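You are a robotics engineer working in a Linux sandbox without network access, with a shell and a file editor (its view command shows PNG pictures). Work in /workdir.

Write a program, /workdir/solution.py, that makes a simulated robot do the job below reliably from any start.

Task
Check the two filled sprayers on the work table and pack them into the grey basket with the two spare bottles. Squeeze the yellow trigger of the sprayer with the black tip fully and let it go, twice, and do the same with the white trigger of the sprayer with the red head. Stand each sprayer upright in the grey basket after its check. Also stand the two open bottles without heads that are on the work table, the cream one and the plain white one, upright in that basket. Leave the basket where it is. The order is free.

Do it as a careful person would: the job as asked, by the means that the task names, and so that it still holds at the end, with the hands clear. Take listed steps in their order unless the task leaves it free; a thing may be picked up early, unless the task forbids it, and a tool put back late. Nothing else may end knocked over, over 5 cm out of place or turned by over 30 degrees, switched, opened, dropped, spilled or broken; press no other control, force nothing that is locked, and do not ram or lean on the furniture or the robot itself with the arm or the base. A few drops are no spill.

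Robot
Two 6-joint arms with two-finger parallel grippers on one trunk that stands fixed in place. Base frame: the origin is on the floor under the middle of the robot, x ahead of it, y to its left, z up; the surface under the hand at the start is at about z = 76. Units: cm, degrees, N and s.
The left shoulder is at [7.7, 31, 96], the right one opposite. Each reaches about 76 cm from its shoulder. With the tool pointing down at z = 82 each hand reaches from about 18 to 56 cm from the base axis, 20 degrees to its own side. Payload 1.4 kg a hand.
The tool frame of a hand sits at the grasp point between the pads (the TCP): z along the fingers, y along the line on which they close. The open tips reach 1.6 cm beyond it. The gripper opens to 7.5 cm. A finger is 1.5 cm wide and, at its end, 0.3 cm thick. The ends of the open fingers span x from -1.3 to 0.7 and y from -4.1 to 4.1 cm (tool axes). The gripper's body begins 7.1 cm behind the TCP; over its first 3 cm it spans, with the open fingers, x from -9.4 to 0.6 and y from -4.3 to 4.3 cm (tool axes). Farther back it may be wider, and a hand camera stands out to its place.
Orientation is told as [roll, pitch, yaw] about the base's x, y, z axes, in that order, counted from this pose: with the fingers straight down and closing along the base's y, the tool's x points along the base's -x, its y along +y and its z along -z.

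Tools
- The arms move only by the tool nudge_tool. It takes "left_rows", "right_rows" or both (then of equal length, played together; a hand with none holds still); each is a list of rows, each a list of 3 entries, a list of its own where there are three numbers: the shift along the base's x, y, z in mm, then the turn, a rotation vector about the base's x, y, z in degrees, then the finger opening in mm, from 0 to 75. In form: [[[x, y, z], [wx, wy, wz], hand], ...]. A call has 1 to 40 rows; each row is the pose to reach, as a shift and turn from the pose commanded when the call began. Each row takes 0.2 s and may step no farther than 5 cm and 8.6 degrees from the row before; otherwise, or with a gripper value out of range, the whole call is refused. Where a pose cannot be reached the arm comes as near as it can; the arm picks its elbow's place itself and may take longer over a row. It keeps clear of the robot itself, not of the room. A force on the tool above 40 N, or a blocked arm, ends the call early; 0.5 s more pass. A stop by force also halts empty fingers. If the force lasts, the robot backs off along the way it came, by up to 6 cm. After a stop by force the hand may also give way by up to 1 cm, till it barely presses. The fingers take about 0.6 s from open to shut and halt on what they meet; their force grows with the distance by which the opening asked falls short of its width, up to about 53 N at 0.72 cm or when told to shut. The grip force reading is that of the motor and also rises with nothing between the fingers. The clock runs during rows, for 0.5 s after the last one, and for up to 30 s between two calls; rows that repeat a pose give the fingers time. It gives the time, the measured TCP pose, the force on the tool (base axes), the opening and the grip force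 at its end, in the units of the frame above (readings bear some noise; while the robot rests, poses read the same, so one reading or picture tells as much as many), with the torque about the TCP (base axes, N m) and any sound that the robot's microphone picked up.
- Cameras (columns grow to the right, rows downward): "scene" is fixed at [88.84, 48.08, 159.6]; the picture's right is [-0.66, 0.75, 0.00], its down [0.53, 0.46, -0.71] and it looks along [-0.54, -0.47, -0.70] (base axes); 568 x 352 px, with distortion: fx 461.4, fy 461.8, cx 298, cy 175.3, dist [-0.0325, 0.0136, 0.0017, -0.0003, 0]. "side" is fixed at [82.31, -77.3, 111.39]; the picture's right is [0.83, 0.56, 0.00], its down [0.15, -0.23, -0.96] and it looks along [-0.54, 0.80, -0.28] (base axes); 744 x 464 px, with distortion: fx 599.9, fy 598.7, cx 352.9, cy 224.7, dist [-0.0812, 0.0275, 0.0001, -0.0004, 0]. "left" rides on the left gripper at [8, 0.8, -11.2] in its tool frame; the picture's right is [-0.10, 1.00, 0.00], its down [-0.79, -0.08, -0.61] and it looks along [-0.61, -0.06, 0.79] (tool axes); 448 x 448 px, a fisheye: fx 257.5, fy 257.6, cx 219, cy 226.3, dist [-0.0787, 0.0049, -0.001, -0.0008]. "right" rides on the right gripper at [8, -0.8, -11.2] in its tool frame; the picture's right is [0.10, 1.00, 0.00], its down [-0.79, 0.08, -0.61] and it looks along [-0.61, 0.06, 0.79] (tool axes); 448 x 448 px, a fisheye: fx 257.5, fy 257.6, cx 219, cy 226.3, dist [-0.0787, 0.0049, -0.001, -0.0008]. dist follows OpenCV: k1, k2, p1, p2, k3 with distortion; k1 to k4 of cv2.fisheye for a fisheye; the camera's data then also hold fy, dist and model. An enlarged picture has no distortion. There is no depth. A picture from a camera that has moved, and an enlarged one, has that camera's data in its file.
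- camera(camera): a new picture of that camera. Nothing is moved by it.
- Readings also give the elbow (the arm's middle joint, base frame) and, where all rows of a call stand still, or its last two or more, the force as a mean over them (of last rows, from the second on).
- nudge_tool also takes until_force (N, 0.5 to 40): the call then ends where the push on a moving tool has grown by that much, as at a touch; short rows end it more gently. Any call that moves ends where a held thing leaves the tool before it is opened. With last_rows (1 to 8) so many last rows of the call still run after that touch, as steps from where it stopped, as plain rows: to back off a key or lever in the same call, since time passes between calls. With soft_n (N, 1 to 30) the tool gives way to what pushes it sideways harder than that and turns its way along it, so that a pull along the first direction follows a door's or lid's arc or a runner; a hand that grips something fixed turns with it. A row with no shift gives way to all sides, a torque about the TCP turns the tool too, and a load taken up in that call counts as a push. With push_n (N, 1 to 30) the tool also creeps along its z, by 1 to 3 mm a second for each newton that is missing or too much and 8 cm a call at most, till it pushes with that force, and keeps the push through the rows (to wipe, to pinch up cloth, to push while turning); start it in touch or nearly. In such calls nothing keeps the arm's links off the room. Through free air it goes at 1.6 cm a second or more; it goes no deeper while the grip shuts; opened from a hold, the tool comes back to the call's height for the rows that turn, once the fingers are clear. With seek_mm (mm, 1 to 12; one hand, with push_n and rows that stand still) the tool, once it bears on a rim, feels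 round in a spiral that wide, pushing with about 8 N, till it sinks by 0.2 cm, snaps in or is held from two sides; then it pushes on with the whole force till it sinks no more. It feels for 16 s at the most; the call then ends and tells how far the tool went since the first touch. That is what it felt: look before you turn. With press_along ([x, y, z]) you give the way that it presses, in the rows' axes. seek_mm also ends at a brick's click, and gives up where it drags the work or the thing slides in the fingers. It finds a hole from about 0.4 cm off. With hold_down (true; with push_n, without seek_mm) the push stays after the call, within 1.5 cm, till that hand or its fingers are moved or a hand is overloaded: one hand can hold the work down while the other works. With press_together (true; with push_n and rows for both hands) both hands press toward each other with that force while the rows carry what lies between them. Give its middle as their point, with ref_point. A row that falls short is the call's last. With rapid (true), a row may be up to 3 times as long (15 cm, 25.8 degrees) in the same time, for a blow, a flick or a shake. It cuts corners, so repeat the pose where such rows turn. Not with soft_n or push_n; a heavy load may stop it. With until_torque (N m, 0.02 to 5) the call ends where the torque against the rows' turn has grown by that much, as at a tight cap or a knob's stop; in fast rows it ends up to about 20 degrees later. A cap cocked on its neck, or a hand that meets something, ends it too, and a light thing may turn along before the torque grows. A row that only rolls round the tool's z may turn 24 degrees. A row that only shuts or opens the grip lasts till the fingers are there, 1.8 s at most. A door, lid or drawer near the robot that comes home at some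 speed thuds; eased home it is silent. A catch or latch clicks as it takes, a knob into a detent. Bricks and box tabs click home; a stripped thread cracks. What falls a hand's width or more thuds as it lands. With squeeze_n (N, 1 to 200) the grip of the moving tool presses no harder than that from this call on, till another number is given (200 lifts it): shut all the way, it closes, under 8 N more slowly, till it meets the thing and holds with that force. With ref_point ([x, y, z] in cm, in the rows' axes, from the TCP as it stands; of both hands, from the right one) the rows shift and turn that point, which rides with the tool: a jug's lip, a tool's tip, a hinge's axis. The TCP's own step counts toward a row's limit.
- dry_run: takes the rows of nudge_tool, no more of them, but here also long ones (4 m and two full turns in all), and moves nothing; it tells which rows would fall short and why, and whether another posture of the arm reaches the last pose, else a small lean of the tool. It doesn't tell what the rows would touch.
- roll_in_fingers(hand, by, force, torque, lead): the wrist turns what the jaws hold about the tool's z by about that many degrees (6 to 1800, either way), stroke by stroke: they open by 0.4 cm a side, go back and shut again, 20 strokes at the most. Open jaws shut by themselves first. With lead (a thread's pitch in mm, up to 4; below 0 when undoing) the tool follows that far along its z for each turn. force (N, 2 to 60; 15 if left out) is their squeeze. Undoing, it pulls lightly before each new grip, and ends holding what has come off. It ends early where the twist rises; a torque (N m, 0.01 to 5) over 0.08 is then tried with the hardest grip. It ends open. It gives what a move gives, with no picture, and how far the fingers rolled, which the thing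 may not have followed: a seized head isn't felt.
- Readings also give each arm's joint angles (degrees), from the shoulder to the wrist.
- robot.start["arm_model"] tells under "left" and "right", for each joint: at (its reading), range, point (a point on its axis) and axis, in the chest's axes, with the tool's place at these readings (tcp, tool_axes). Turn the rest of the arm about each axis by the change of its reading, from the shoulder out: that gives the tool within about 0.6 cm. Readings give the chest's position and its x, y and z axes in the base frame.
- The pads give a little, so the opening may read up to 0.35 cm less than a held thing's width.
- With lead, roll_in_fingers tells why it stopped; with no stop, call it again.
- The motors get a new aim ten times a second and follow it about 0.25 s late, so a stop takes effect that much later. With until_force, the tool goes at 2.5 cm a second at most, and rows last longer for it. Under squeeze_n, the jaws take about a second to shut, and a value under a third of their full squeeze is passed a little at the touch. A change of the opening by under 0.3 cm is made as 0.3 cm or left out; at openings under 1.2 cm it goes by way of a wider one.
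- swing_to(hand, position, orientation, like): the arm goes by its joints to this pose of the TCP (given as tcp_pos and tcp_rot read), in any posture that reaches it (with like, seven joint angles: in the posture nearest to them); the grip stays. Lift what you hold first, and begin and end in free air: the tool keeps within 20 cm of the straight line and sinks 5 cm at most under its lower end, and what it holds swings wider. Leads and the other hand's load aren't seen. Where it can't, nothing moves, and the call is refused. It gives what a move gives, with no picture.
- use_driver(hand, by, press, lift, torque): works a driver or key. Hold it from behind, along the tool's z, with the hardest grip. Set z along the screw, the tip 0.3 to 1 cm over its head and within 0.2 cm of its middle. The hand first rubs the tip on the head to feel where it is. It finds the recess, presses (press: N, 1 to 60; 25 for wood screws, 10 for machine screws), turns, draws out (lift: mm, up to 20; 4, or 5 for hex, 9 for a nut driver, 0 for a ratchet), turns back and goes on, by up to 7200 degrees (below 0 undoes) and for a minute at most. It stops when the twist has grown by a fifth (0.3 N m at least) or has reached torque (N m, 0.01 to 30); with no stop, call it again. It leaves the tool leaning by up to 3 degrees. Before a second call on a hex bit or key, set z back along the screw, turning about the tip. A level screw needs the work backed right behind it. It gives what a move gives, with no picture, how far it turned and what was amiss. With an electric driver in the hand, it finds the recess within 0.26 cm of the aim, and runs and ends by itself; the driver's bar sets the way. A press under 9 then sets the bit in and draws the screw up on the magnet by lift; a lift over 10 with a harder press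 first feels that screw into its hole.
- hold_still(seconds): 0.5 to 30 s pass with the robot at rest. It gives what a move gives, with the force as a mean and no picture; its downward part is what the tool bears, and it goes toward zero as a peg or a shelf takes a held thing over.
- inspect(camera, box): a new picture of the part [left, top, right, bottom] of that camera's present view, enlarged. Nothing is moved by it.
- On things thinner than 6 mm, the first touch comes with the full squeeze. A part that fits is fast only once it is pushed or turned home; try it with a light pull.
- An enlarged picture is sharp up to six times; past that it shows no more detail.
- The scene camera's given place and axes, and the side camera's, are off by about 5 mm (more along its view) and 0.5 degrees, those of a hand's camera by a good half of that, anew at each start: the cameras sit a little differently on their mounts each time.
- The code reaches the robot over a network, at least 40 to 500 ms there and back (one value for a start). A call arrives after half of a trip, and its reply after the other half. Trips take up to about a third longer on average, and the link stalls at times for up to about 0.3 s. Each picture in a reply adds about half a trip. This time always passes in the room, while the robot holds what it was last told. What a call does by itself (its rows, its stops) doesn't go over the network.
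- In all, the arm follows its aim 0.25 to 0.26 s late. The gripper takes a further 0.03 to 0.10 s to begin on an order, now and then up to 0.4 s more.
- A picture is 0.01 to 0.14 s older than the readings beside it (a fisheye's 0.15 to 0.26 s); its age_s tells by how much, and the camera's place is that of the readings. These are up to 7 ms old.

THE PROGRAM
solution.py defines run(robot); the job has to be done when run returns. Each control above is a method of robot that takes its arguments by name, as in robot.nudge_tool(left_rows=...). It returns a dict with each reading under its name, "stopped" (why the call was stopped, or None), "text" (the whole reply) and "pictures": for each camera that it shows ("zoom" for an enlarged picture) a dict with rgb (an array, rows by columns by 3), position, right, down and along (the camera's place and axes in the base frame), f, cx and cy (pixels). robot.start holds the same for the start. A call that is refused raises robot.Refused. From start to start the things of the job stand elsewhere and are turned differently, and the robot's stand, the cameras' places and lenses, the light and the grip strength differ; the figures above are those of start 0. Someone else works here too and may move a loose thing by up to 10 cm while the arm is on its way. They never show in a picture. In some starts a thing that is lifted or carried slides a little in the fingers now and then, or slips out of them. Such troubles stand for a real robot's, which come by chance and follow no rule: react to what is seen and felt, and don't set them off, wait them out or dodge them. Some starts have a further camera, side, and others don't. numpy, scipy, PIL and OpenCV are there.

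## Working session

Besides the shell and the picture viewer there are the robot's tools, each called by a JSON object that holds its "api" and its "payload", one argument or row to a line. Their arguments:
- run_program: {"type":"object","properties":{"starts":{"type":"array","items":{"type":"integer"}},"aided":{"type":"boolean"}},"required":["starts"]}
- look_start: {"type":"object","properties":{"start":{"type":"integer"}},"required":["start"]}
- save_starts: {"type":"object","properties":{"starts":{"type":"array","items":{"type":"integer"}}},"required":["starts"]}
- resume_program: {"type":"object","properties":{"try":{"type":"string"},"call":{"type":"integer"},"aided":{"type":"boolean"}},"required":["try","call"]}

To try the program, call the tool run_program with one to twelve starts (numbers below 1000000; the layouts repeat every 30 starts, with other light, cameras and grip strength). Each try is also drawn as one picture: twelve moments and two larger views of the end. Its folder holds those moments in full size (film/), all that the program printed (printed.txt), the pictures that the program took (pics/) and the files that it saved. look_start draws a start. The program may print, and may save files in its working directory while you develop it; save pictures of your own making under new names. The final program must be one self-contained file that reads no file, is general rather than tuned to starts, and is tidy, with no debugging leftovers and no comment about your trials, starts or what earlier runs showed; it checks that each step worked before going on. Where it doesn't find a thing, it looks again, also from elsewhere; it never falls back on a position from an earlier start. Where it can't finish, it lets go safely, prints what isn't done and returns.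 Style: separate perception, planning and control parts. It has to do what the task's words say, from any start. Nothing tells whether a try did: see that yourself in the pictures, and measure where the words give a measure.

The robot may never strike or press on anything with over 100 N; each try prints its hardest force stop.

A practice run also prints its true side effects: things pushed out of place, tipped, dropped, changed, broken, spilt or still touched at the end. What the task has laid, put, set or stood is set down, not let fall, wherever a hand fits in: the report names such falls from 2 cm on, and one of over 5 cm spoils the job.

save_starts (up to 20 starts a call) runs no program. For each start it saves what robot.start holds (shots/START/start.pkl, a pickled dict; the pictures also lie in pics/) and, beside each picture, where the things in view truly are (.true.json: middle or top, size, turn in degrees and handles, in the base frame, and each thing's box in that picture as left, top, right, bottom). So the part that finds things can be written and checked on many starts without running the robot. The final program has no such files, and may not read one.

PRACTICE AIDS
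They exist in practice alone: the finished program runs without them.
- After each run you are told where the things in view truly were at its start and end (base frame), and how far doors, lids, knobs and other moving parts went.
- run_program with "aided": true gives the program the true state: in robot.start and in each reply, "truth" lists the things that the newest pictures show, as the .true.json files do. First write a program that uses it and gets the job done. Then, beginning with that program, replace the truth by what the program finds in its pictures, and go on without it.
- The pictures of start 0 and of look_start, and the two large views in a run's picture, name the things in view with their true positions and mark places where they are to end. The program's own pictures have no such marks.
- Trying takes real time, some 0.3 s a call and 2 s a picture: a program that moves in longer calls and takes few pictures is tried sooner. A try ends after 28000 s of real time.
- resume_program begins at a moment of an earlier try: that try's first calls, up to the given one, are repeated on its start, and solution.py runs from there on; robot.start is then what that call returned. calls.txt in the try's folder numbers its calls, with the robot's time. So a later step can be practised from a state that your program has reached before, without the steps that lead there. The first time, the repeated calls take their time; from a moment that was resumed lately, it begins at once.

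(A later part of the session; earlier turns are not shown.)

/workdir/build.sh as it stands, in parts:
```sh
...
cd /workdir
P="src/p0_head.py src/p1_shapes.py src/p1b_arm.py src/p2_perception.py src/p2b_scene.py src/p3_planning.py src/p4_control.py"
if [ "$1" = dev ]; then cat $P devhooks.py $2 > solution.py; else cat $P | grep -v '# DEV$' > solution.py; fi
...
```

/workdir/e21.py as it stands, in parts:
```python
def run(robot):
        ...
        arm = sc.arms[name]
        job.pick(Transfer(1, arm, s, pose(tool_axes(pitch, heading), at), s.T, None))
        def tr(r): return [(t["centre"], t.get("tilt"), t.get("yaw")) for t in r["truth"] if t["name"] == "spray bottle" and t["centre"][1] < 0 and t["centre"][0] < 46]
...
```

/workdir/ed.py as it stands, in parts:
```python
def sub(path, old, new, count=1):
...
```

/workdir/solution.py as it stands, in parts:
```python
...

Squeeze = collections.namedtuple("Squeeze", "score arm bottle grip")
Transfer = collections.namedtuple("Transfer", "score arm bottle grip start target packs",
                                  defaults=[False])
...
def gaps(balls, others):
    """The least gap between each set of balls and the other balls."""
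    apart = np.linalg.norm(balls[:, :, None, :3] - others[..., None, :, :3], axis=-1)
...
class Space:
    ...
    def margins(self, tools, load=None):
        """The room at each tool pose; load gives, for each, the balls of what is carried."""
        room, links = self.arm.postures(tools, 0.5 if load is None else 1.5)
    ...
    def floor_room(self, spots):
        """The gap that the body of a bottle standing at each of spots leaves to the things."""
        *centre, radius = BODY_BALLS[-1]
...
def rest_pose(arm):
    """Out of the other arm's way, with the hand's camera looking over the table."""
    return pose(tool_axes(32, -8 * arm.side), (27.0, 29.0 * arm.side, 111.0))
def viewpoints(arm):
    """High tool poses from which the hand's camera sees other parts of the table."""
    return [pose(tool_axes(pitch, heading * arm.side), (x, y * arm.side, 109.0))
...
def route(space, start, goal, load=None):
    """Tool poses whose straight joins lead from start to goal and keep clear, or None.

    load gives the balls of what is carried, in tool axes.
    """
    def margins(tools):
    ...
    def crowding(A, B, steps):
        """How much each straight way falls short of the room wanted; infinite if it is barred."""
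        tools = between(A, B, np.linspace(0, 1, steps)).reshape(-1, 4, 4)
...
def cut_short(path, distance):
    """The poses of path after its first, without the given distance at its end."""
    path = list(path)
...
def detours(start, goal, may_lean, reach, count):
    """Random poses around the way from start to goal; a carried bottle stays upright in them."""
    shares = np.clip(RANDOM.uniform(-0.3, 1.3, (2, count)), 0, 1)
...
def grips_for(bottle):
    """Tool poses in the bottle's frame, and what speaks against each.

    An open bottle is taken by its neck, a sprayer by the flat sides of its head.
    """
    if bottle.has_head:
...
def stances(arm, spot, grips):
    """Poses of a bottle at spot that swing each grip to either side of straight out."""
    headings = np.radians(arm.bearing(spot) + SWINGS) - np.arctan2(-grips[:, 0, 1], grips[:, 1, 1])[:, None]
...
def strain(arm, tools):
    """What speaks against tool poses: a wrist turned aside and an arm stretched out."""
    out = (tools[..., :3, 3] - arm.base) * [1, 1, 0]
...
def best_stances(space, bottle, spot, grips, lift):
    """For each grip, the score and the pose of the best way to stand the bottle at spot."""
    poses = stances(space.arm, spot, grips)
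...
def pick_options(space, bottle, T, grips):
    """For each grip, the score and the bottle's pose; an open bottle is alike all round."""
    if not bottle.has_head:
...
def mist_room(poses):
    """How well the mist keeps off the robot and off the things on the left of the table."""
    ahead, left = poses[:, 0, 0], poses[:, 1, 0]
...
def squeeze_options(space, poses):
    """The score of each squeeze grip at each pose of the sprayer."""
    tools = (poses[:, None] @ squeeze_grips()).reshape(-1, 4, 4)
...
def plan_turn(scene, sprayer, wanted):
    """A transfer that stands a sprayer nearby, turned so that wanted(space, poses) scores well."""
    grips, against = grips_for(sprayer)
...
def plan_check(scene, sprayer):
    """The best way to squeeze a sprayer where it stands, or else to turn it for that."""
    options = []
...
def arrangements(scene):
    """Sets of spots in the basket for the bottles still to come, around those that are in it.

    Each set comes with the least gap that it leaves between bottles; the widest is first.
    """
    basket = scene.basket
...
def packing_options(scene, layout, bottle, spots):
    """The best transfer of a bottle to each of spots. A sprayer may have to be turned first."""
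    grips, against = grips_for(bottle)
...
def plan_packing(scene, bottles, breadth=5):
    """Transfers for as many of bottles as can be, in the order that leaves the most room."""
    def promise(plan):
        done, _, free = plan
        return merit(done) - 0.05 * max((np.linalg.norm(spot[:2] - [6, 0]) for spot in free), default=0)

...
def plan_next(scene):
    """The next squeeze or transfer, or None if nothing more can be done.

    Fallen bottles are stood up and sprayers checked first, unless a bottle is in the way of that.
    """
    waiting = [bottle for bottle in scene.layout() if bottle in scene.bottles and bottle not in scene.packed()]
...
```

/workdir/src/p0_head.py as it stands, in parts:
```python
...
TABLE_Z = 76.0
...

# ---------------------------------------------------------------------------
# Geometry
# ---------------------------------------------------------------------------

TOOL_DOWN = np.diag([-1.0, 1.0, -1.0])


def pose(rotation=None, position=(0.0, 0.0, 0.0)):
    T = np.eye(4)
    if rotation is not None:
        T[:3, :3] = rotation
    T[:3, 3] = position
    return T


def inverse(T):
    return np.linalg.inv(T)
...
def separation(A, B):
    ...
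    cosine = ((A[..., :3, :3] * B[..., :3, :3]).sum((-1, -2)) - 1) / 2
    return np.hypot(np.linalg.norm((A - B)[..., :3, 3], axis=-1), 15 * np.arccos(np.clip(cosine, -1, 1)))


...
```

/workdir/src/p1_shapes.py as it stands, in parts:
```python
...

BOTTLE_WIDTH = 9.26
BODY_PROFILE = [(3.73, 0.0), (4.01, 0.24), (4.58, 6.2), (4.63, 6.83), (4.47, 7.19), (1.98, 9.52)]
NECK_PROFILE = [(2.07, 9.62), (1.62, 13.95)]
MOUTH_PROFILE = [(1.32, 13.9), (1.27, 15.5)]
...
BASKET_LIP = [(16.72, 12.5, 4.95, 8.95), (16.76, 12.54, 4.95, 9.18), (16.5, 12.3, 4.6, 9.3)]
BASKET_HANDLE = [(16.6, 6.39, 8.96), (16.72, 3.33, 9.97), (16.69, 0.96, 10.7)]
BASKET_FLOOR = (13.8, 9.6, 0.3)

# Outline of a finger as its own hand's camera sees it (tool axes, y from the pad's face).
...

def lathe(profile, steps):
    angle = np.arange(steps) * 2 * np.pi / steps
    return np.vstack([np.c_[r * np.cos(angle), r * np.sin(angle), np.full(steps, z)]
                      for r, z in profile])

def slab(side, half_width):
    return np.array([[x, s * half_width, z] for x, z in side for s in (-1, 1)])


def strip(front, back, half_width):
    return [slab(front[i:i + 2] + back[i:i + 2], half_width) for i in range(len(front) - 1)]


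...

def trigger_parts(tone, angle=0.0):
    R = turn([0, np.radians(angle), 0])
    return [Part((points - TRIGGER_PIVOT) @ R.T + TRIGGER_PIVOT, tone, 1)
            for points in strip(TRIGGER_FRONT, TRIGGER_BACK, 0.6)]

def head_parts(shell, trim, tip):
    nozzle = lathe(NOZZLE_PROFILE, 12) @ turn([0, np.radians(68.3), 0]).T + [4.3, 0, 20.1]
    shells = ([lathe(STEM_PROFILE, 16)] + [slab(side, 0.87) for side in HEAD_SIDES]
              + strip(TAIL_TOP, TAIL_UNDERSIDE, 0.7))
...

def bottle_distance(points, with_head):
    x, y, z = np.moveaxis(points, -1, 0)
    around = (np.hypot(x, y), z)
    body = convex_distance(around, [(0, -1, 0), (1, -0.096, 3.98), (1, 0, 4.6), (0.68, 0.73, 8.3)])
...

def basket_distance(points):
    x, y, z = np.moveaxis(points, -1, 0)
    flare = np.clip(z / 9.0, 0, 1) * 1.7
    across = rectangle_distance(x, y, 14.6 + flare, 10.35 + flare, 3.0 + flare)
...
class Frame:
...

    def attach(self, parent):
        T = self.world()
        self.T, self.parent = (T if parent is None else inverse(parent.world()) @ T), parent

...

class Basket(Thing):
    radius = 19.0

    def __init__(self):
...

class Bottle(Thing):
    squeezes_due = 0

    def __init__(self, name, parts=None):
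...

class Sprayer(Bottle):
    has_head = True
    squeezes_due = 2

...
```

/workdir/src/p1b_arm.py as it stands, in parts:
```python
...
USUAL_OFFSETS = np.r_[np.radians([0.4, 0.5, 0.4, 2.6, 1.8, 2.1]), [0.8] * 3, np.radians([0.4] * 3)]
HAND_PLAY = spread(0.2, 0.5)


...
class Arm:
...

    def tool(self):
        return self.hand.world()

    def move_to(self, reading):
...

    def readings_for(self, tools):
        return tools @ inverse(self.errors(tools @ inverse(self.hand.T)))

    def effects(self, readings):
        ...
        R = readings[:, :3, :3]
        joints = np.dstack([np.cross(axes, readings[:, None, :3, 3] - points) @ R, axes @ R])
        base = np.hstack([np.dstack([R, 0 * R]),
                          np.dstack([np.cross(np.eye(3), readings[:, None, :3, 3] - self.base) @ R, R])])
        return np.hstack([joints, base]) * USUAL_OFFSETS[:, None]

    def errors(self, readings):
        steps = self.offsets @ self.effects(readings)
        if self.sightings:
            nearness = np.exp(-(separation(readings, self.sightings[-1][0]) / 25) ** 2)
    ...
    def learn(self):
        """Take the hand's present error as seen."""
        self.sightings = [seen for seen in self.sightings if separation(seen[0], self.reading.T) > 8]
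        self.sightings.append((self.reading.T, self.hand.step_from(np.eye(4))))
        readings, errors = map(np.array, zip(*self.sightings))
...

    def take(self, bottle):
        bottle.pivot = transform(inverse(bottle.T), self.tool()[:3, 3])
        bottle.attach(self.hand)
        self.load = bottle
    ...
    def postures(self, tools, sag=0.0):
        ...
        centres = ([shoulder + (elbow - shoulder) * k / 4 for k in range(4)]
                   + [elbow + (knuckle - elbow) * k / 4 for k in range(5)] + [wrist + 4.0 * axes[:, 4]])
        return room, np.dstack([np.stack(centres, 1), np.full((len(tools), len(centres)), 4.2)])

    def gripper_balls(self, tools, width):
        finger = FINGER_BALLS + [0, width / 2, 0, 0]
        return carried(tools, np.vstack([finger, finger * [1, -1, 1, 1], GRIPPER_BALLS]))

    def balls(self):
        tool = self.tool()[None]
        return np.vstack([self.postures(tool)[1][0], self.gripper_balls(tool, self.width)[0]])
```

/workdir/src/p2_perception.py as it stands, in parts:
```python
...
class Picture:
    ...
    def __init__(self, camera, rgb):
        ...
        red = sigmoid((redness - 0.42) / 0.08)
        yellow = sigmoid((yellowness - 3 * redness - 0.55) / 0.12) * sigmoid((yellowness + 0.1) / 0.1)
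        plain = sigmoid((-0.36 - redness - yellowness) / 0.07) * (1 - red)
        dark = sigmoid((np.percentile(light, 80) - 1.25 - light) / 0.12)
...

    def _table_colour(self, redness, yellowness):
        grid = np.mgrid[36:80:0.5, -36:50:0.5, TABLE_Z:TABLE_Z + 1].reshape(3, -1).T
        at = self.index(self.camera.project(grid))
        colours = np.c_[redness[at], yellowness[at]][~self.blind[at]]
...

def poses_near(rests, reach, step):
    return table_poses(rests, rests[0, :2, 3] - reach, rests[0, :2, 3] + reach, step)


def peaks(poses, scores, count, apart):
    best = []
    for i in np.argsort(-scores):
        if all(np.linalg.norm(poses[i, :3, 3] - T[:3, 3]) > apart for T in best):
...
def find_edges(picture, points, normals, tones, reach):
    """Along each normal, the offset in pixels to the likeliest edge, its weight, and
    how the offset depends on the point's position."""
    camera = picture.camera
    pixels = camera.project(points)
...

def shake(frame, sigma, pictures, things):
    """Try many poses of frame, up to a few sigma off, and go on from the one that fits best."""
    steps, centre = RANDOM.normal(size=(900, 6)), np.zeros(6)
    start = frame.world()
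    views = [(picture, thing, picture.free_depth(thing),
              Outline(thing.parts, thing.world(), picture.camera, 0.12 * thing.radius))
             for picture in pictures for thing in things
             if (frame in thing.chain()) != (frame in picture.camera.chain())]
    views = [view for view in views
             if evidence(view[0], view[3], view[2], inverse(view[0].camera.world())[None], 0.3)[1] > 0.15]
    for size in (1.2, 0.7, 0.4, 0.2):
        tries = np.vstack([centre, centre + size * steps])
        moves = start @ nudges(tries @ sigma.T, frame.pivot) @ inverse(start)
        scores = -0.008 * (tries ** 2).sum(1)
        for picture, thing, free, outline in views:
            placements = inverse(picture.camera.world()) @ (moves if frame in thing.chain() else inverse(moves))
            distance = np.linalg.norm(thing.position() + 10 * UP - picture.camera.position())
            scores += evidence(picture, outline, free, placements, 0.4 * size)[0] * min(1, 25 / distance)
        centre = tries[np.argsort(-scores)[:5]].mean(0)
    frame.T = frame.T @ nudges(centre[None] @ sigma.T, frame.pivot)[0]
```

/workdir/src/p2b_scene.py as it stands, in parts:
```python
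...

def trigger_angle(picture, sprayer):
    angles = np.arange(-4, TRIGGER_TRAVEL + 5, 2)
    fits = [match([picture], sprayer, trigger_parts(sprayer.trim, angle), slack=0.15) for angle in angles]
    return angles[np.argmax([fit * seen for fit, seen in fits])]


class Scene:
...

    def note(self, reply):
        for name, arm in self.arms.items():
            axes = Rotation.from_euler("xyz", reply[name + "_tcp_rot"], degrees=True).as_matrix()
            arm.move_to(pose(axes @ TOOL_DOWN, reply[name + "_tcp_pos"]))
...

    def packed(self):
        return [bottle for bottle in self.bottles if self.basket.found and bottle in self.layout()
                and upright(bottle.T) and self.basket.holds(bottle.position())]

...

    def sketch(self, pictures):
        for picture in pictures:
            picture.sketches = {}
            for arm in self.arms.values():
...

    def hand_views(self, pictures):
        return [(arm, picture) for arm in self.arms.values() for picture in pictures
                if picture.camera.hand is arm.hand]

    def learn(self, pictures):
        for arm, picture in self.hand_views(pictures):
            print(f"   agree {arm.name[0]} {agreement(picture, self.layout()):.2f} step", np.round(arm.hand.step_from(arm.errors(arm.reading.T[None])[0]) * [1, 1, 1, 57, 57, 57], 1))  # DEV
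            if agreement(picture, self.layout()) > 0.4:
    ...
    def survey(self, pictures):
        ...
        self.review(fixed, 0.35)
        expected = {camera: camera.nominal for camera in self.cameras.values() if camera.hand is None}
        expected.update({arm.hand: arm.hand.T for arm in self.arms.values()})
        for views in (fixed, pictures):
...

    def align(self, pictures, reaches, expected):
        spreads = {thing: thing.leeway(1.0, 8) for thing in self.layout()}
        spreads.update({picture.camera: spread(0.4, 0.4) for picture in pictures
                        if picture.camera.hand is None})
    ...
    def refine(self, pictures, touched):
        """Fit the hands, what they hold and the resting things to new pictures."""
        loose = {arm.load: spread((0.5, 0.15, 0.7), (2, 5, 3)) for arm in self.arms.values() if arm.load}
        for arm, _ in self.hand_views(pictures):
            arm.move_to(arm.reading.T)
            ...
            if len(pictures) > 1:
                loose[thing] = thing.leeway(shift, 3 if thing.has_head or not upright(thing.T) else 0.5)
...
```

```bash
cd /workdir && rm -rf src_bak6 && cp -r src src_bak6 && python3 - <<'E'
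from ed import *
# ---------------- geometry
span('p0_head.py','def pose(','def inverse','''def pose(rotation=None, position=(0.0, 0.0, 0.0)):
    T = np.eye(4)
    if rotation is not None:
        T[:3, :3] = rotation
    T[:3, 3] = position
    return T


''')
sub('p0_head.py','''    return np.hypot(np.linalg.norm((A - B)[..., :3, 3], axis=-1), 15 * np.arccos(np.clip(cosine, -1, 1)))
''','''    angle = np.arccos(np.clip(cosine, -1, 1))
    return np.hypot(np.linalg.norm((A - B)[..., :3, 3], axis=-1), 15 * angle)
''')
# ---------------- shapes
sub('p1_shapes.py','''BOTTLE_WIDTH = 9.26
''','''BOTTLE_WIDTH = 9.26
# Profiles of round parts are (radius, z); the sides of flat parts are (x, z).
''')
sub('p1_shapes.py','''BASKET_HANDLE = [(16.6, 6.39, 8.96), (16.72, 3.33, 9.97), (16.69, 0.96, 10.7)]
BASKET_FLOOR = (13.8, 9.6, 0.3)
''','''BASKET_HANDLE = [(16.6, 6.39, 8.96), (16.72, 3.33, 9.97), (16.69, 0.96, 10.7)]   # x, y, z
BASKET_FLOOR = (13.8, 9.6, 0.3)   # half length, half width, height
''')
sub('p1_shapes.py','''def lathe(profile, steps):
''','''def lathe(profile, steps):
    """Points of a profile turned about z."""
''')
sub('p1_shapes.py','''def slab(side, half_width):
''','''def slab(side, half_width):
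    """Points of a flat piece with that side."""
''')
sub('p1_shapes.py','''def strip(front, back, half_width):
''','''def strip(front, back, half_width):
    """The slabs that make up a bent piece between two lines."""
''')
sub('p1_shapes.py','''def trigger_parts(tone, angle=0.0):
''','''def trigger_parts(tone, angle=0.0):
    """A trigger that is pulled in by angle (degrees)."""
''')
sub('p1_shapes.py','''def head_parts(shell, trim, tip):
''','''def head_parts(shell, trim, tip):
    """A sprayer's head without its trigger, in the given tones."""
''')
sub('p1_shapes.py','''def bottle_distance(points, with_head):
''','''def bottle_distance(points, with_head):
    """Distance to a bottle from points in its frame."""
''')
sub('p1_shapes.py','''def basket_distance(points):
''','''def basket_distance(points):
    """Distance to the basket's wall from points in its frame."""
''')
sub('p1_shapes.py','''class Basket(Thing):
    radius''','''class Basket(Thing):
    """The basket that the bottles go into."""
    radius''')
sub('p1_shapes.py','''class Bottle(Thing):
    squeezes_due''','''class Bottle(Thing):
    """An open bottle."""
    squeezes_due''')
sub('p1_shapes.py','''class Sprayer(Bottle):
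    has_head''','''class Sprayer(Bottle):
    """A bottle with a spray head, whose collar and trigger have the tone trim."""
    has_head''')
sub('p1_shapes.py','''    def attach(self, parent):
''','''    def attach(self, parent):
        """Ride on parent from now on, without moving."""
''')
s=open('src/p1_shapes.py').read().rstrip('\n')+'\n'; open('src/p1_shapes.py','w').write(s)
# ---------------- arms
s=open('src/p1b_arm.py').read().lstrip('\n')
open('src/p1b_arm.py','w').write('''

# ---------------------------------------------------------------------------
# Arms: their shape, their reach, and how far the hands are from where they are read
# ---------------------------------------------------------------------------

'''+s)
sub('p1b_arm.py','''    def tool(self):
        return''','''    def tool(self):
        """The tool's true pose, as far as it is known."""
        return''')
sub('p1b_arm.py','''    def readings_for(self, tools):
''','''    def readings_for(self, tools):
        """What the arm reads when the tool truly has these poses."""
''')
sub('p1b_arm.py','''        joints = np.dstack([np.cross(axes, readings[:, None, :3, 3] - points) @ R, axes @ R])
        base = np.hstack([np.dstack([R, 0 * R]),
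                          np.dstack([np.cross(np.eye(3), readings[:, None, :3, 3] - self.base) @ R, R])])
        return np.hstack([joints, base]) * USUAL_OFFSETS[:, None]
''','''        places = readings[:, None, :3, 3]
        joints = np.dstack([np.cross(axes, places - points) @ R, axes @ R])
        base_shifts = np.dstack([R, 0 * R])
        base_turns = np.dstack([np.cross(np.eye(3), places - self.base) @ R, R])
        return np.hstack([joints, base_shifts, base_turns]) * USUAL_OFFSETS[:, None]
''')
sub('p1b_arm.py','''    def errors(self, readings):
''','''    def errors(self, readings):
        """The hand's likeliest pose in the frame of each of readings."""
''')
sub('p1b_arm.py','''        self.sightings = [seen for seen in self.sightings if separation(seen[0], self.reading.T) > 8]
''','''        self.sightings = [(reading, error) for reading, error in self.sightings
                          if separation(reading, self.reading.T) > 8]
''')
sub('p1b_arm.py','''    def take(self, bottle):
''','''    def take(self, bottle):
        """Note that the fingers now hold bottle."""
''')
sub('p1b_arm.py','''                   + [elbow + (knuckle - elbow) * k / 4 for k in range(5)] + [wrist + 4.0 * axes[:, 4]])
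''','''                   + [elbow + (knuckle - elbow) * k / 4 for k in range(5)]
                   + [wrist + 4.0 * axes[:, 4]])
''')
sub('p1b_arm.py','''    def gripper_balls(self, tools, width):
''','''    def gripper_balls(self, tools, width):
        """For many true tool poses: the balls of the fingers, the body and, last, the camera."""
''')
sub('p1b_arm.py','''    def balls(self):
''','''    def balls(self):
        """The balls of the whole arm as it stands."""
''')
# ---------------- perception
s=open('src/p2_perception.py').read().lstrip('\n'); open('src/p2_perception.py','w').write('\n\n'+s)
sub('p2_perception.py','''        yellow = sigmoid((yellowness - 3 * redness - 0.55) / 0.12) * sigmoid((yellowness + 0.1) / 0.1)
''','''        yellow = (sigmoid((yellowness - 3 * redness - 0.55) / 0.12)
                  * sigmoid((yellowness + 0.1) / 0.1))
''')
sub('p2_perception.py','''    def _table_colour(self, redness, yellowness):
''','''    def _table_colour(self, redness, yellowness):
        """The colour of the table's wood, against which the camera's colour cast is judged."""
''')
sub('p2_perception.py','''def poses_near(rests, reach, step):
''','''def poses_near(rests, reach, step):
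    """Each of the poses rests, moved to each point of a grid around where they are."""
''')
sub('p2_perception.py','''def peaks(poses, scores, count, apart):
''','''def peaks(poses, scores, count, apart):
    """The best few poses that lie well apart."""
''')
sub('p2_perception.py','''    """Along each normal, the offset in pixels to the likeliest edge, its weight, and
    how the offset depends on the point's position."""
''','''    """Search along each normal for the likeliest edge.

    Returns its offset in pixels, its weight, and how the offset depends on the point's position.
    """
''')
span('p2_perception.py','def shake(',None,'''def shake(frame, sigma, pictures, things):
    """Try many poses of frame, up to a few sigma off, and go on from the one that fits best."""
    views = []
    for picture, thing in itertools.product(pictures, things):
        camera = picture.camera
        if (frame in thing.chain()) != (frame in camera.chain()):
            outline = Outline(thing.parts, thing.world(), camera, 0.12 * thing.radius)
            free = picture.free_depth(thing)
            if evidence(picture, outline, free, inverse(camera.world())[None], 0.3)[1] > 0.15:
                weight = min(1, 25 / np.linalg.norm(thing.position() + 10 * UP - camera.position()))
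                views.append((picture, outline, free, weight, frame in thing.chain()))
    steps, centre, start = RANDOM.normal(size=(900, 6)), np.zeros(6), frame.world()
    for size in (1.2, 0.7, 0.4, 0.2):
        tries = np.vstack([centre, centre + size * steps])
        moves = start @ nudges(tries @ sigma.T, frame.pivot) @ inverse(start)
        scores = -0.008 * (tries ** 2).sum(1)
        for picture, outline, free, weight, rides in views:
            placements = inverse(picture.camera.world()) @ (moves if rides else inverse(moves))
            scores += weight * evidence(picture, outline, free, placements, 0.4 * size)[0]
        centre = tries[np.argsort(-scores)[:5]].mean(0)
    frame.T = frame.T @ nudges(centre[None] @ sigma.T, frame.pivot)[0]
''')
# ---------------- scene
sub('p2b_scene.py','''def trigger_angle(picture, sprayer):
    angles = np.arange(-4, TRIGGER_TRAVEL + 5, 2)
    fits = [match([picture], sprayer, trigger_parts(sprayer.trim, angle), slack=0.15) for angle in angles]
''','''def trigger_angle(picture, sprayer):
    """How far the picture shows the trigger to be pulled in (degrees)."""
    angles = np.arange(-4, TRIGGER_TRAVEL + 5, 2)
    fits = [match([picture], sprayer, trigger_parts(sprayer.trim, angle), slack=0.15)
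            for angle in angles]
''')
sub('p2b_scene.py','''    def note(self, reply):
''','''    def note(self, reply):
        """Take in the arms' readings."""
''')
sub('p2b_scene.py','''    def packed(self):
''','''    def packed(self):
        """The bottles that stand in the basket."""
''')
sub('p2b_scene.py','''    def sketch(self, pictures):
''','''    def sketch(self, pictures):
        """Note in each picture what the arms and the things hide."""
''')
sub('p2b_scene.py','''    def hand_views(self, pictures):
''','''    def hand_views(self, pictures):
        """The pictures that come from a hand's camera, each with its arm."""
''')
sub('p2b_scene.py','''    def learn(self, pictures):
''','''    def learn(self, pictures):
        """Keep a hand's correction if its picture bears it out, and drop it otherwise."""
''')
sub('p2b_scene.py','''        expected = {camera: camera.nominal for camera in self.cameras.values() if camera.hand is None}
''','''        expected = {picture.camera: picture.camera.nominal for picture in fixed}
''')
sub('p2b_scene.py','''    def align(self, pictures, reaches, expected):
''','''    def align(self, pictures, reaches, expected):
        """Fit the things, the fixed cameras and the hands to the pictures together."""
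''')
sub('p2b_scene.py','''        loose = {arm.load: spread((0.5, 0.15, 0.7), (2, 5, 3)) for arm in self.arms.values() if arm.load}
''','''        loose = {arm.load: GRIP_PLAY for arm in self.arms.values() if arm.load}
''')
sub('p1b_arm.py','''HAND_PLAY = spread(0.2, 0.5)
''','''HAND_PLAY = spread(0.2, 0.5)   # the hand's error beyond what these explain
GRIP_PLAY = spread((0.5, 0.15, 0.7), (2, 5, 3))   # how far a bottle may slide in the fingers
''')
sub('p2b_scene.py','''                loose[thing] = thing.leeway(shift, 3 if thing.has_head or not upright(thing.T) else 0.5)
''','''                may_turn = thing.has_head or not upright(thing.T)
                loose[thing] = thing.leeway(shift, 3 if may_turn else 0.5)
''')
E
cat > src/p3_planning.py <<'E'


# ---------------------------------------------------------------------------
# Planning: grips, places in the basket, and paths that keep clear
# ---------------------------------------------------------------------------
# A score is the clearance that a step leaves, less what else speaks against it.

ROOMY = 2.0        # clearance beyond which more is no better
EASY = 1.0         # clearance that is not worth an extra step to improve on
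TIGHT = 0.3        # the least clearance that a plan counts on
STANDOFF = 5.0     # how far the hand keeps back along its fingers before and after a grip
HOVER = 2.2        # how high a bottle is lifted to move it over the table
SWING_UP = 9.0     # how high a lying bottle is lifted to swing it upright
OVER_RIM = 11.3    # how high a bottle is lifted to go into the basket
# Spots in the basket's frame: spread over its floor, and crowded to one end.
PATTERNS = np.array([[[-8.9, -4.8], [-3.0, 4.8], [3.0, -4.8], [8.9, 4.8]],
                     [[-8.9, -4.8], [-4.6, 4.8], [1.7, -4.8], [6.0, 4.8]]])
SWINGS = np.arange(-90, 91, 15)
HEAD_BASE = 16.75  # where the flat sides of a sprayer's head begin
PRESS_AT = 14.95   # the height at which the fingers meet a sprayer's trigger and collar
FINGER_CORNER = np.array([0.7, 0.0, 1.6])
FINGER_END = np.array([-0.4, 0.0, 1.6])

# Balls (x, y, z, radius) that enclose a bottle in its own frame.
BODY_BALLS = np.array([[2.8 * np.cos(a), 2.8 * np.sin(a), 1.3, 1.4]
                       for a in np.arange(8) * np.pi / 4] + [[0, 0, 5.6, 4.7]])
NECK_BALLS = np.array([[0, 0, 11.0, 2.1], [0, 0, 14.2, 1.8]])
HEAD_BALLS = np.array([[-2.4, 0, 18.0, 1.6], [0.6, 0, 18.2, 2.0], [4.0, 0, 19.7, 1.7],
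                       [4.2, 0, 14.8, 1.7]])

# grip is the tool's pose in the bottle's frame; start and target are the bottle's poses.
# A transfer without a start needs the bottle to be turned first.
Squeeze = collections.namedtuple("Squeeze", "score arm bottle grip")
Transfer = collections.namedtuple("Transfer", "score arm bottle grip start target packs",
                                  defaults=[False])


def score_of(option):
    return option[0]


def backed(tools, distance=STANDOFF):
    """Tool poses drawn back along the fingers."""
    return tools @ pose(position=(0, 0, -distance))


def upper_balls(bottle):
    return np.vstack([NECK_BALLS, HEAD_BALLS]) if bottle.has_head else NECK_BALLS


def load_balls(bottle):
    """The balls of a bottle that is held, in tool axes."""
    return carried(bottle.T[None], np.vstack([BODY_BALLS, upper_balls(bottle)]))[0]


def gaps(balls, others):
    """The least gap between each set of balls and the other balls."""
    apart = np.linalg.norm(balls[:, :, None, :3] - others[..., None, :, :3], axis=-1)
    return (apart - balls[:, :, None, 3] - others[..., None, :, 3]).min((1, 2))


class Space:
    """The room that one arm has among things at given poses, while the other arm rests."""

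    def __init__(self, scene, arm, layout, without=None):
        self.arm = arm
        self.layout = {thing: T for thing, T in layout.items() if thing is not without}
        other = scene.other(arm)
        resting = other.gripper_balls(rest_pose(other)[None], FULL_WIDTH)[0]
        self.other_arm = resting[10::3] + [0, 0, 0, 5]

    def margins(self, tools, load=None):
        """The room at each tool pose; load gives, for each, the balls of what is carried."""
        room, links = self.arm.postures(tools, 0.5 if load is None else 1.5)
        result = np.minimum(room, 5.0)
        some = room > -0.5
        if not some.any():
            return result
        hand = self.arm.gripper_balls(tools[some], FULL_WIDTH if load is None else 3.5)
        limits = [result[some], self._table_room(hand), gaps(hand[:, -1:], links[some, :4])]
        if load is not None:
            hand = np.concatenate([hand, load[some]], 1)
        moving = np.concatenate([hand, links[some, 5:]], 1)
        limits += [self._trunk_room(hand), gaps(moving[:, 10::2], self.other_arm),
                   self._things_room(moving)]
        result[some] = np.min(limits, axis=0)
        return result

    def _table_room(self, balls):
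        """The room over the table, and over whatever stands along its ends."""
        _, y, z, r = np.moveaxis(balls, -1, 0)
        return (z - r - TABLE_Z - np.clip(np.abs(y) - 46, 0, 8)).min(1)

    def _trunk_room(self, balls):
        """The room to the posts of both arms and to the stand between them."""
        x, y, z, r = np.moveaxis(balls, -1, 0)
        post = np.hypot(np.hypot(x - self.arm.base[0], np.abs(y) - abs(self.arm.base[1])),
                        np.maximum(z - 98, 0)) - 7.0
        return (np.minimum(post, np.maximum(x - 11, z - 92)) - r).min(1)

    def _things_room(self, balls):
        room = np.full(balls.shape[:2], np.inf)
        for thing, T in self.layout.items():
            middle = transform(T, 10 * UP)
            near = ((np.linalg.norm(balls[..., :2] - middle[:2], axis=-1) < thing.radius + 12)
                    & (balls[..., 2] < TABLE_Z + 31))
            centres, radii = balls[near][:, :3], balls[near][:, 3]
            room[near] = np.minimum(room[near], thing.distance(centres, T) - radii)
        return room.min(1)

    def floor_room(self, spots):
        """The gap that the body of a bottle standing at each of spots leaves to the things."""
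        *centre, radius = BODY_BALLS[-1]
        rooms = [thing.distance(spots + centre, T) - radius for thing, T in self.layout.items()]
        return np.min(rooms + [np.full(len(spots), np.inf)], axis=0)


def rest_pose(arm):
    """Out of the other arm's way, with the hand's camera looking over the table."""
    return pose(tool_axes(32, -8 * arm.side), (27.0, 29.0 * arm.side, 111.0))


def viewpoints(arm):
    """High tool poses from which the hand's camera sees other parts of the table."""
    return [pose(tool_axes(pitch, heading * arm.side), (x, y * arm.side, 109.0))
            for x, y, pitch, heading in ((38, 12, 35, -25), (46, 32, 40, 0), (30, 42, 20, 20))]


def detours(start, goal, may_lean, reach, count):
    """Random poses around the way from start to goal; a carried bottle stays upright in them."""
    shares = np.clip(RANDOM.uniform(-0.3, 1.3, (2, count)), 0, 1)
    places, vias = (between(start[None], goal[None], row)[0] for row in shares)
    size = RANDOM.uniform(0.1, 1, (count, 1))
    shifts = RANDOM.uniform([-reach, -reach, -8], [reach, reach, 20], (count, 3))
    vias[:, :3, 3] = places[:, :3, 3] + shifts * size
    turns = turn(RANDOM.uniform(-1.2, 1.2, (count, 1)) * size * UP)
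    if may_lean:
        turns = turns @ turn(RANDOM.uniform(-0.6, 0.6, (count, 1)) * size * vias[:, :3, 1])
    else:
        vias[:, 2, 3] = np.maximum(vias[:, 2, 3], min(start[2, 3], goal[2, 3]))
    vias[:, :3, :3] = turns @ vias[:, :3, :3]
    return vias


def route(space, start, goal, load=None):
    """Tool poses whose straight joins lead from start to goal and keep clear, or None.

    load gives the balls of what is carried, in tool axes.
    """
    def margins(tools):
        return space.margins(tools, None if load is None else carried(tools, load))

    ends = margins(np.array([start, goal])) - 0.3

    def crowding(A, B, steps):
        """How much each straight way falls short of the room wanted; infinite if it is barred."""
        tools = between(A, B, np.linspace(0, 1, steps)).reshape(-1, 4, 4)
        possible = np.minimum(ends[0] + 0.12 * separation(tools, start),
                              ends[1] + 0.12 * separation(tools, goal))
        room = margins(tools)
        lack = np.maximum(np.minimum(possible, 3.0) - room, 0)
        lack[room < np.minimum(possible, 0.5)] = np.inf
        return (lack ** 2).reshape(-1, steps).mean(1)

    def cheapest(poses, first, second, steps):
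        """The best chain from the first of poses to the last, along the joins first to second."""
        A, B = poses[first], poses[second]
        costs = np.full((len(poses), len(poses)), np.inf)
        costs[first, second] = 2.0 + (separation(A, B) + 0.1) * (1 + 4 * crowding(A, B, steps))
        previous = dijkstra(costs, directed=False, indices=0, return_predecessors=True)[1]
        chain = [len(poses) - 1]
        while chain[-1] > 0:
            chain.append(previous[chain[-1]])
        return poses[chain[::-1]] if chain[-1] == 0 else None

    if crowding(start[None], goal[None], 50)[0] < 0.01:
        return [goal]
    for count, reach in ((250, 16), (500, 22), (750, 28), (1000, 16), (1000, 28)):
        vias = detours(start, goal, load is None, reach, 4 * count)
        poses = np.concatenate([[start], vias[margins(vias) > 0.8][:count], [goal]])
        linked = np.argsort(np.argsort(separation(poses[:, None], poses), axis=1), axis=1) <= 9
        linked[0] = linked[-1] = True
        path = cheapest(poses, *np.nonzero(np.triu(linked | linked.T, 1)), 8)
        if path is not None:
            path = cheapest(path, *np.triu_indices(len(path), 1), 50)
        if path is not None:
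            return path[1:]
    return None


def cut_short(path, distance):
    """The poses of path after its first, without the given distance at its end."""
    path = list(path)
    while len(path) > 1:
        length = separation(path[-2], path[-1])
        if length > distance:
            end = between(path[-1][None], path[-2][None], np.array([distance / length]))[0, 0]
            return path[1:-1] + [end]
        distance -= length
        path.pop()
    return []


def grips_for(bottle):
    """Tool poses in the bottle's frame, and what speaks against each.

    An open bottle is taken by its neck, a sprayer by the flat sides of its head.
    """
    ways = []
    if bottle.has_head:
        for pitch in range(5, 76, 5):
            height = HEAD_BASE - tool_axes(pitch, 0)[2] @ FINGER_CORNER
            ways += [(pitch, 0, (0.8, 0, height), 0.0), (pitch, 180, (1.5, 0, height), 0.15)]
    else:
        for pitch in range(15, 66, 10):
            ways += [(pitch, 0, (0, 0, 12.8), 0.0), (pitch, 0, (0, 0, 14.2), 0.3)]
    return (np.array([pose(tool_axes(pitch, heading), at) for pitch, heading, at, _ in ways]),
            np.array([against + 0.004 * abs(pitch - 40) for pitch, _, _, against in ways]))


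def stances(arm, spot, grips):
    """Poses of a bottle at spot that swing each grip to either side of straight out."""
    grip_headings = np.arctan2(-grips[:, 0, 1], grips[:, 1, 1])
    headings = np.radians(arm.bearing(spot) + SWINGS) - grip_headings[:, None]
    poses = np.tile(pose(position=spot), headings.shape + (1, 1))
    poses[..., :3, :3] = turn(headings.reshape(-1, 1) * UP).reshape(headings.shape + (3, 3))
    return poses


def strain(arm, tools):
    """What speaks against tool poses: a wrist turned aside and an arm stretched out."""
    out = (tools[..., :3, 3] - arm.base) * [1, 1, 0]
    ahead = np.cross(tools[..., :3, 1], UP)
    aside = np.arccos(np.clip((unit(out) * unit(ahead)).sum(-1), -1, 1))
    return 0.25 * aside + 0.01 * np.maximum(np.linalg.norm(out, axis=-1) - 40, 0)


def grip_margins(space, bottle, poses, grips, lift):
    """The score for taking up or setting down a bottle at each of poses (grips by stances)."""
    tools = (poses @ grips[:, None]).reshape(-1, 4, 4)
    load = carried(poses.reshape(-1, 4, 4), upper_balls(bottle))
    stages = [(raised(tools, lift), load + [0, 0, lift, 0]), (backed(tools), None), (tools, None),
              (tools, load), (raised(tools, lift / 2), load + [0, 0, lift / 2, 0])]
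    room = np.full(len(tools), ROOMY)
    for at, balls in stages:
        some = room > 0
        if some.any():
            margins = space.margins(at[some], None if balls is None else balls[some])
            room[some] = np.minimum(room[some], margins)
    return (room - strain(space.arm, tools) * np.maximum(room, 0) / ROOMY).reshape(poses.shape[:2])


def best_stances(space, bottle, spot, grips, lift):
    """For each grip, the score and the pose of the best way to stand the bottle at spot."""
    poses = stances(space.arm, spot, grips)
    scores = grip_margins(space, bottle, poses, grips, lift)
    return scores.max(1), poses[np.arange(len(grips)), scores.argmax(1)]


def pick_options(space, bottle, T, grips):
    """For each grip, the score and the bottle's pose; an open bottle is alike all round."""
    if not bottle.has_head:
        return best_stances(space, bottle, T[:3, 3], grips, HOVER)
    poses = np.tile(T, (len(grips), 1, 1))
    return grip_margins(space, bottle, poses[:, None], grips, HOVER)[:, 0], poses


def squeeze_grips():
    """Tool poses in a sprayer's frame with one fingertip on the trigger, one behind the collar."""
    grips = []
    for pitch, side in itertools.product((72, 68, 64), (1, -1)):
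        R = tool_axes(pitch, 90 * side)
        square = pose(R, [1.5, 0.2 * side, PRESS_AT] - R @ FINGER_END)
        grips.append(pose(turn(UP * np.radians(4 * side))) @ square)
    return np.array(grips)


def mist_room(poses):
    """How well the mist keeps off the robot and off the things on the left of the table."""
    ahead, left = poses[:, 0, 0], poses[:, 1, 0]
    return ROOMY - 10 * np.maximum(np.minimum(ahead - 0.05, left + 0.5), -ahead - 0.5)


def squeeze_options(space, poses):
    """The score of each squeeze grip at each pose of the sprayer."""
    tools = (poses[:, None] @ squeeze_grips()).reshape(-1, 4, 4)
    margins = np.minimum(space.margins(tools), space.margins(backed(tools, 3.0)) + 0.5)
    scores = (np.minimum(margins, ROOMY) - 1.5 * strain(space.arm, tools)).reshape(len(poses), -1)
    return np.minimum(scores, mist_room(poses)[:, None]) - np.repeat([0.0, 0.2, 0.5], 2)


def plan_turn(scene, sprayer, wanted):
    """A transfer that stands a sprayer nearby, turned so that wanted(space, poses) scores well."""
    grips, against = grips_for(sprayer)
    best = None
    for arm in scene.arms.values():
        space = Space(scene, arm, scene.layout(), sprayer)
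        picks = pick_options(space, sprayer, sprayer.T, grips)[0]
        if picks.max() < TIGHT:
            continue
        targets = np.array([shifted(sprayer.T, (ahead, 0, 0)) @ pose(turn(UP * angle))
                            for ahead in (0, 3, 6) for angle in np.radians(range(-105, 106, 15))])
        spots = targets[:, :3, 3]
        free = np.where(spots[:, 0] > spots[0, 0], space.floor_room(spots) - 1, ROOMY)
        uses = np.minimum(wanted(space, targets), free)
        places = grip_margins(space, sprayer, np.tile(targets, (len(grips), 1, 1, 1)), grips, HOVER)
        scores = (np.minimum(np.minimum(places, picks[:, None]), uses) - against[:, None]
                  - 0.01 * separation(targets, sprayer.T))
        g, t = np.unravel_index(scores.argmax(), scores.shape)
        if best is None or scores[g, t] > best.score:
            best = Transfer(scores[g, t], arm, sprayer, grips[g], sprayer.T, targets[t])
    return best


def plan_check(scene, sprayer):
    """The best way to squeeze a sprayer where it stands, or else to turn it for that."""
    options = []
    for arm in scene.arms.values():
        scores = squeeze_options(Space(scene, arm, scene.layout(), sprayer), sprayer.T[None])[0]
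        options.append(Squeeze(scores.max(), arm, sprayer, squeeze_grips()[scores.argmax()]))
    best = max(options, key=score_of)
    if best.score < EASY:
        move = plan_turn(scene, sprayer, lambda space, poses: squeeze_options(space, poses).max(1))
        if move is not None and move.score > max(best.score, 0) + TIGHT:
            return move
    return best


def plan_standing(space, bottle, point, grip):
    """The score and pose of the best way to stand a bottle at point or further from the edges."""
    spots = np.array([[point[0] + ahead, point[1] - np.copysign(inward, point[1]), TABLE_Z]
                      for ahead in range(0, 17, 4) for inward in range(0, 13, 4)])
    options = []
    for spot, free in zip(spots, space.floor_room(spots)):
        scores, targets = best_stances(space, bottle, spot, grip[None], HOVER)
        options.append((min(scores[0], free) - 0.02 * np.linalg.norm(spot - spots[0]), targets[0]))
    return max(options, key=score_of)


def plan_raise(scene, bottle):
    """The best transfer that takes a lying bottle by its neck and stands it close by."""
    down = -bottle.T[2, :3]
    options = []
    for arm, pitch in itertools.product(scene.arms.values(), (70, 76, 82, 88)):
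        grip = pose(tool_axes(pitch, np.degrees(np.arctan2(down[1], down[0]))), (0, 0, 11.8))
        space = Space(scene, arm, scene.layout(), bottle)
        hand = arm.gripper_balls(grip[None], FULL_WIDTH)[0]
        beside_head = (bottle.local_distance(hand[:, :3]) - hand[:, 3]).min() + 1.0
        pick = grip_margins(space, bottle, bottle.T[None, None], grip[None], SWING_UP)[0, 0]
        place, target = plan_standing(space, bottle, transform(bottle.T, 4 * UP), grip)
        options.append(Transfer(min(beside_head, pick, place), arm, bottle, grip, bottle.T, target))
    return max(options, key=score_of)


def arrangements(scene):
    """Sets of spots in the basket for the bottles still to come, around those that are in it.

    Each set comes with the least gap that it leaves between bottles; the widest is first.
    """
    basket = scene.basket
    taken = [transform(inverse(basket.T), bottle.position())[:2] for bottle in scene.packed()]
    far_end = np.copysign(1, basket.T[0, 0])
    ways = []
    for pattern, mirror in itertools.product(PATTERNS, (1, -1)):
        spots = pattern * [far_end, mirror]
        for place in taken:
            spots = np.delete(spots, np.linalg.norm(spots - place, axis=1).argmin(), axis=0)
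        for _ in range(40):
            apart = spots[:, None] - np.vstack([spots] + taken)
            distances = np.linalg.norm(apart, axis=-1)
            spots = spots + 0.3 * (unit(apart) * np.maximum(10.5 - distances, 0)[..., None]).sum(1)
            spots += 0.6 * (np.clip(spots, PATTERNS[0, 0], PATTERNS[0, -1]) - spots)
        ways.append((distances[distances > 0].min() - BOTTLE_WIDTH,
                     transform(basket.T, np.c_[spots, np.full(len(spots), BASKET_FLOOR[2])])))
    return sorted(ways, key=lambda way: -way[0])


def merit(transfers):
    """How good a series of transfers is: its tightest step counts most, and extra turns cost."""
    scores = [transfer.score for transfer in transfers]
    turns = sum(transfer.start is None for transfer in transfers)
    return min(scores) + 0.2 * (np.mean(scores) - ROOMY) - 0.6 * turns


def packing_options(scene, layout, bottle, spots):
    """The best transfer of a bottle to each of spots. A sprayer may have to be turned first."""
    grips, against = grips_for(bottle)
    place = layout[bottle][:3, 3]
    best = [None] * len(spots)
    for arm in scene.arms.values():
        if np.linalg.norm((place - arm.base)[:2]) > 72:
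            continue
        space = Space(scene, arm, layout, bottle)
        picks, starts = pick_options(space, bottle, layout[bottle], grips)
        if picks.max() < 0:
            continue
        awkward = (picks < 0.7) & bottle.has_head & (grips[:, 0, 2] > 0)
        if awkward.any():
            picks[awkward] = best_stances(space, bottle, place, grips[awkward], HOVER)[0]
        usable = np.flatnonzero(picks > 0)
        if not len(usable):
            continue
        for k, spot in enumerate(spots):
            places, targets = best_stances(space, bottle, spot, grips[usable], OVER_RIM)
            scores = np.minimum(picks[usable], places) - against[usable]
            i = np.argmax(np.where(awkward[usable], scores / 2.5, scores))
            g = usable[i]
            option = Transfer(scores[i], arm, bottle, grips[g], None if awkward[g] else starts[g],
                              targets[i], packs=True)
            if places[i] > TIGHT and (best[k] is None or merit([option]) > merit([best[k]])):
                best[k] = option
    return best


def plan_packing(scene, bottles, breadth=5):
    """Transfers for as many of bottles as can be, in the order that leaves the most room.

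    A plan holds the transfers so far, the layout after them and the spots still free.
    """
    def promise(plan):
        done, _, free = plan
        farthest = max((np.linalg.norm(spot[:2] - [6, 0]) for spot in free), default=0)
        return merit(done) - 0.05 * farthest

    def extended(done, layout, free):
        for bottle in bottles:
            if any(transfer.bottle is bottle for transfer in done):
                continue
            for k, transfer in enumerate(packing_options(scene, layout, bottle, free)):
                if transfer is not None:
                    after = {**layout, bottle: transfer.target}
                    yield done + [transfer], after, free[:k] + free[k + 1:]

    best, best_rank = [], (0, 0.0)
    for gap, spots in arrangements(scene):
        if best_rank >= (len(bottles), gap):
            break
        plans = [([], scene.layout(), list(spots))]
        for _ in bottles:
            longer = [new for plan in plans for new in extended(*plan)]
            plans = sorted(longer, key=promise, reverse=True)[:breadth] or plans
        for done, _, _ in plans:
            rank = (len(done), merit(done) - max(1.6 - gap, 0)) if done else best_rank
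            if rank > best_rank:
                best, best_rank = done, rank
    return best


def plan_next(scene):
    """The next squeeze or transfer, or None if nothing more can be done.

    Fallen bottles are stood up and sprayers checked first, unless a bottle is in the way of that.
    """
    waiting = [bottle for bottle in scene.bottles
               if bottle in scene.layout() and bottle not in scene.packed()]
    standing = [bottle for bottle in waiting if upright(bottle.T)]
    for move in (plan_raise(scene, bottle) for bottle in waiting if bottle not in standing):
        if move.score > 0:
            return move
    checks = {bottle: plan_check(scene, bottle) for bottle in standing if bottle.squeezes_due}
    best = max(checks.values(), key=score_of, default=None)
    if best is not None and best.score > EASY:
        return best
    ready = [bottle for bottle in standing if bottle not in checks or checks[bottle].score > 0]
    plan = plan_packing(scene, ready) if ready else []
    if not plan:
        return None
    move = checks.get(plan[0].bottle, plan[0])
    if isinstance(move, Transfer) and move.start is None:
        space = Space(scene, move.arm, scene.layout(), move.bottle)
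        move = plan_turn(scene, move.bottle, lambda _, poses: grip_margins(
            space, move.bottle, poses[None], move.grip[None], HOVER)[0])
    return move if move is not None and move.score > 0 else None


def plan_place(scene, arm, planned):
    """The pose in the basket for the arm's load as it now hangs, near the planned one, or None."""
    space, grip = Space(scene, arm, scene.layout()), inverse(arm.load.T)
    options = []
    for gap, spots in arrangements(scene):
        for spot in spots:
            scores, targets = best_stances(space, arm.load, spot, grip[None], OVER_RIM)
            room = min(scores[0], gap)
            if room > 0:
                options.append((room - np.linalg.norm(spot - planned[:3, 3]), targets[0]))
    return max(options, key=score_of)[1] if options else None
E
cat t20.py
```

```text
# planner-only simulation of the whole job on ideal layouts; argv: a b shift
import os
from t3 import *
def sim(sc):
    log=[]
    for _ in range(14):
        if len(sc.packed())==4: return True,log
        m=plan_next(sc)
        if m is None: return False,log+['NOPLAN']
        b=m.bottle
        if isinstance(m,Squeeze): b.squeezes_due=0; log.append(f'sq{m.score:.1f}')
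        elif not sc.basket.holds(m.target[:3,3]):
            log.append('(turn '+show(m)+way(sc,m,HOVER)+f' {np.degrees(heading_of(m.target)):.0f} +{m.target[0,3]-b.T[0,3]:.0f})'); b.T=m.target
        else:
            w=way(sc,m,OVER_RIM); log.append(show(m)+w); b.T=m.target
            if 'NO' in w: return False,log
    return False,log+['LOOP']
if __name__=='__main__':
  shift=float(sys.argv[3])
  for i in range(int(sys.argv[1]),int(sys.argv[2])):
    sc=ideal(i%30); rng=np.random.default_rng(i); what=''
    if shift:
        front=sc.sprayers[0].T[0,3]-8; right=sc.sprayers[0].T[1,3]-18
        while 1:
            t=sc.things[rng.integers(0 if os.environ.get('BASKET') else 1,5)]; a=rng.uniform(0,6.3); r=rng.uniform(4,shift)
            T=shifted(t.T,(r*np.cos(a),r*np.sin(a),0))@pose(turn(UP*np.radians(rng.uniform(-25,25))))
            if t is sc.basket: ok=all(t.distance(b.position()+[0,0,5.6],T)>5.5 for b in sc.bottles) and transform(T,rounded_rectangle(*BASKET_WALL[0]))[:,0].min()>front-3
            else: ok=all(o.distance(T[:3,3]+[0,0,5.6])>5.5 for o in sc.things if o is not t) and T[0,3]>front+4 and T[1,3]>right+4 and T[1,3]<48
            if ok: break
        t.T=T; what=f'{t.name[-9:]}->{np.round(T[:2,3])} {np.degrees(heading_of(T)):.0f}'
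    ok,log=sim(sc); print(i,'ok ' if ok else 'FAIL',what,' '.join(log),flush=True)
```

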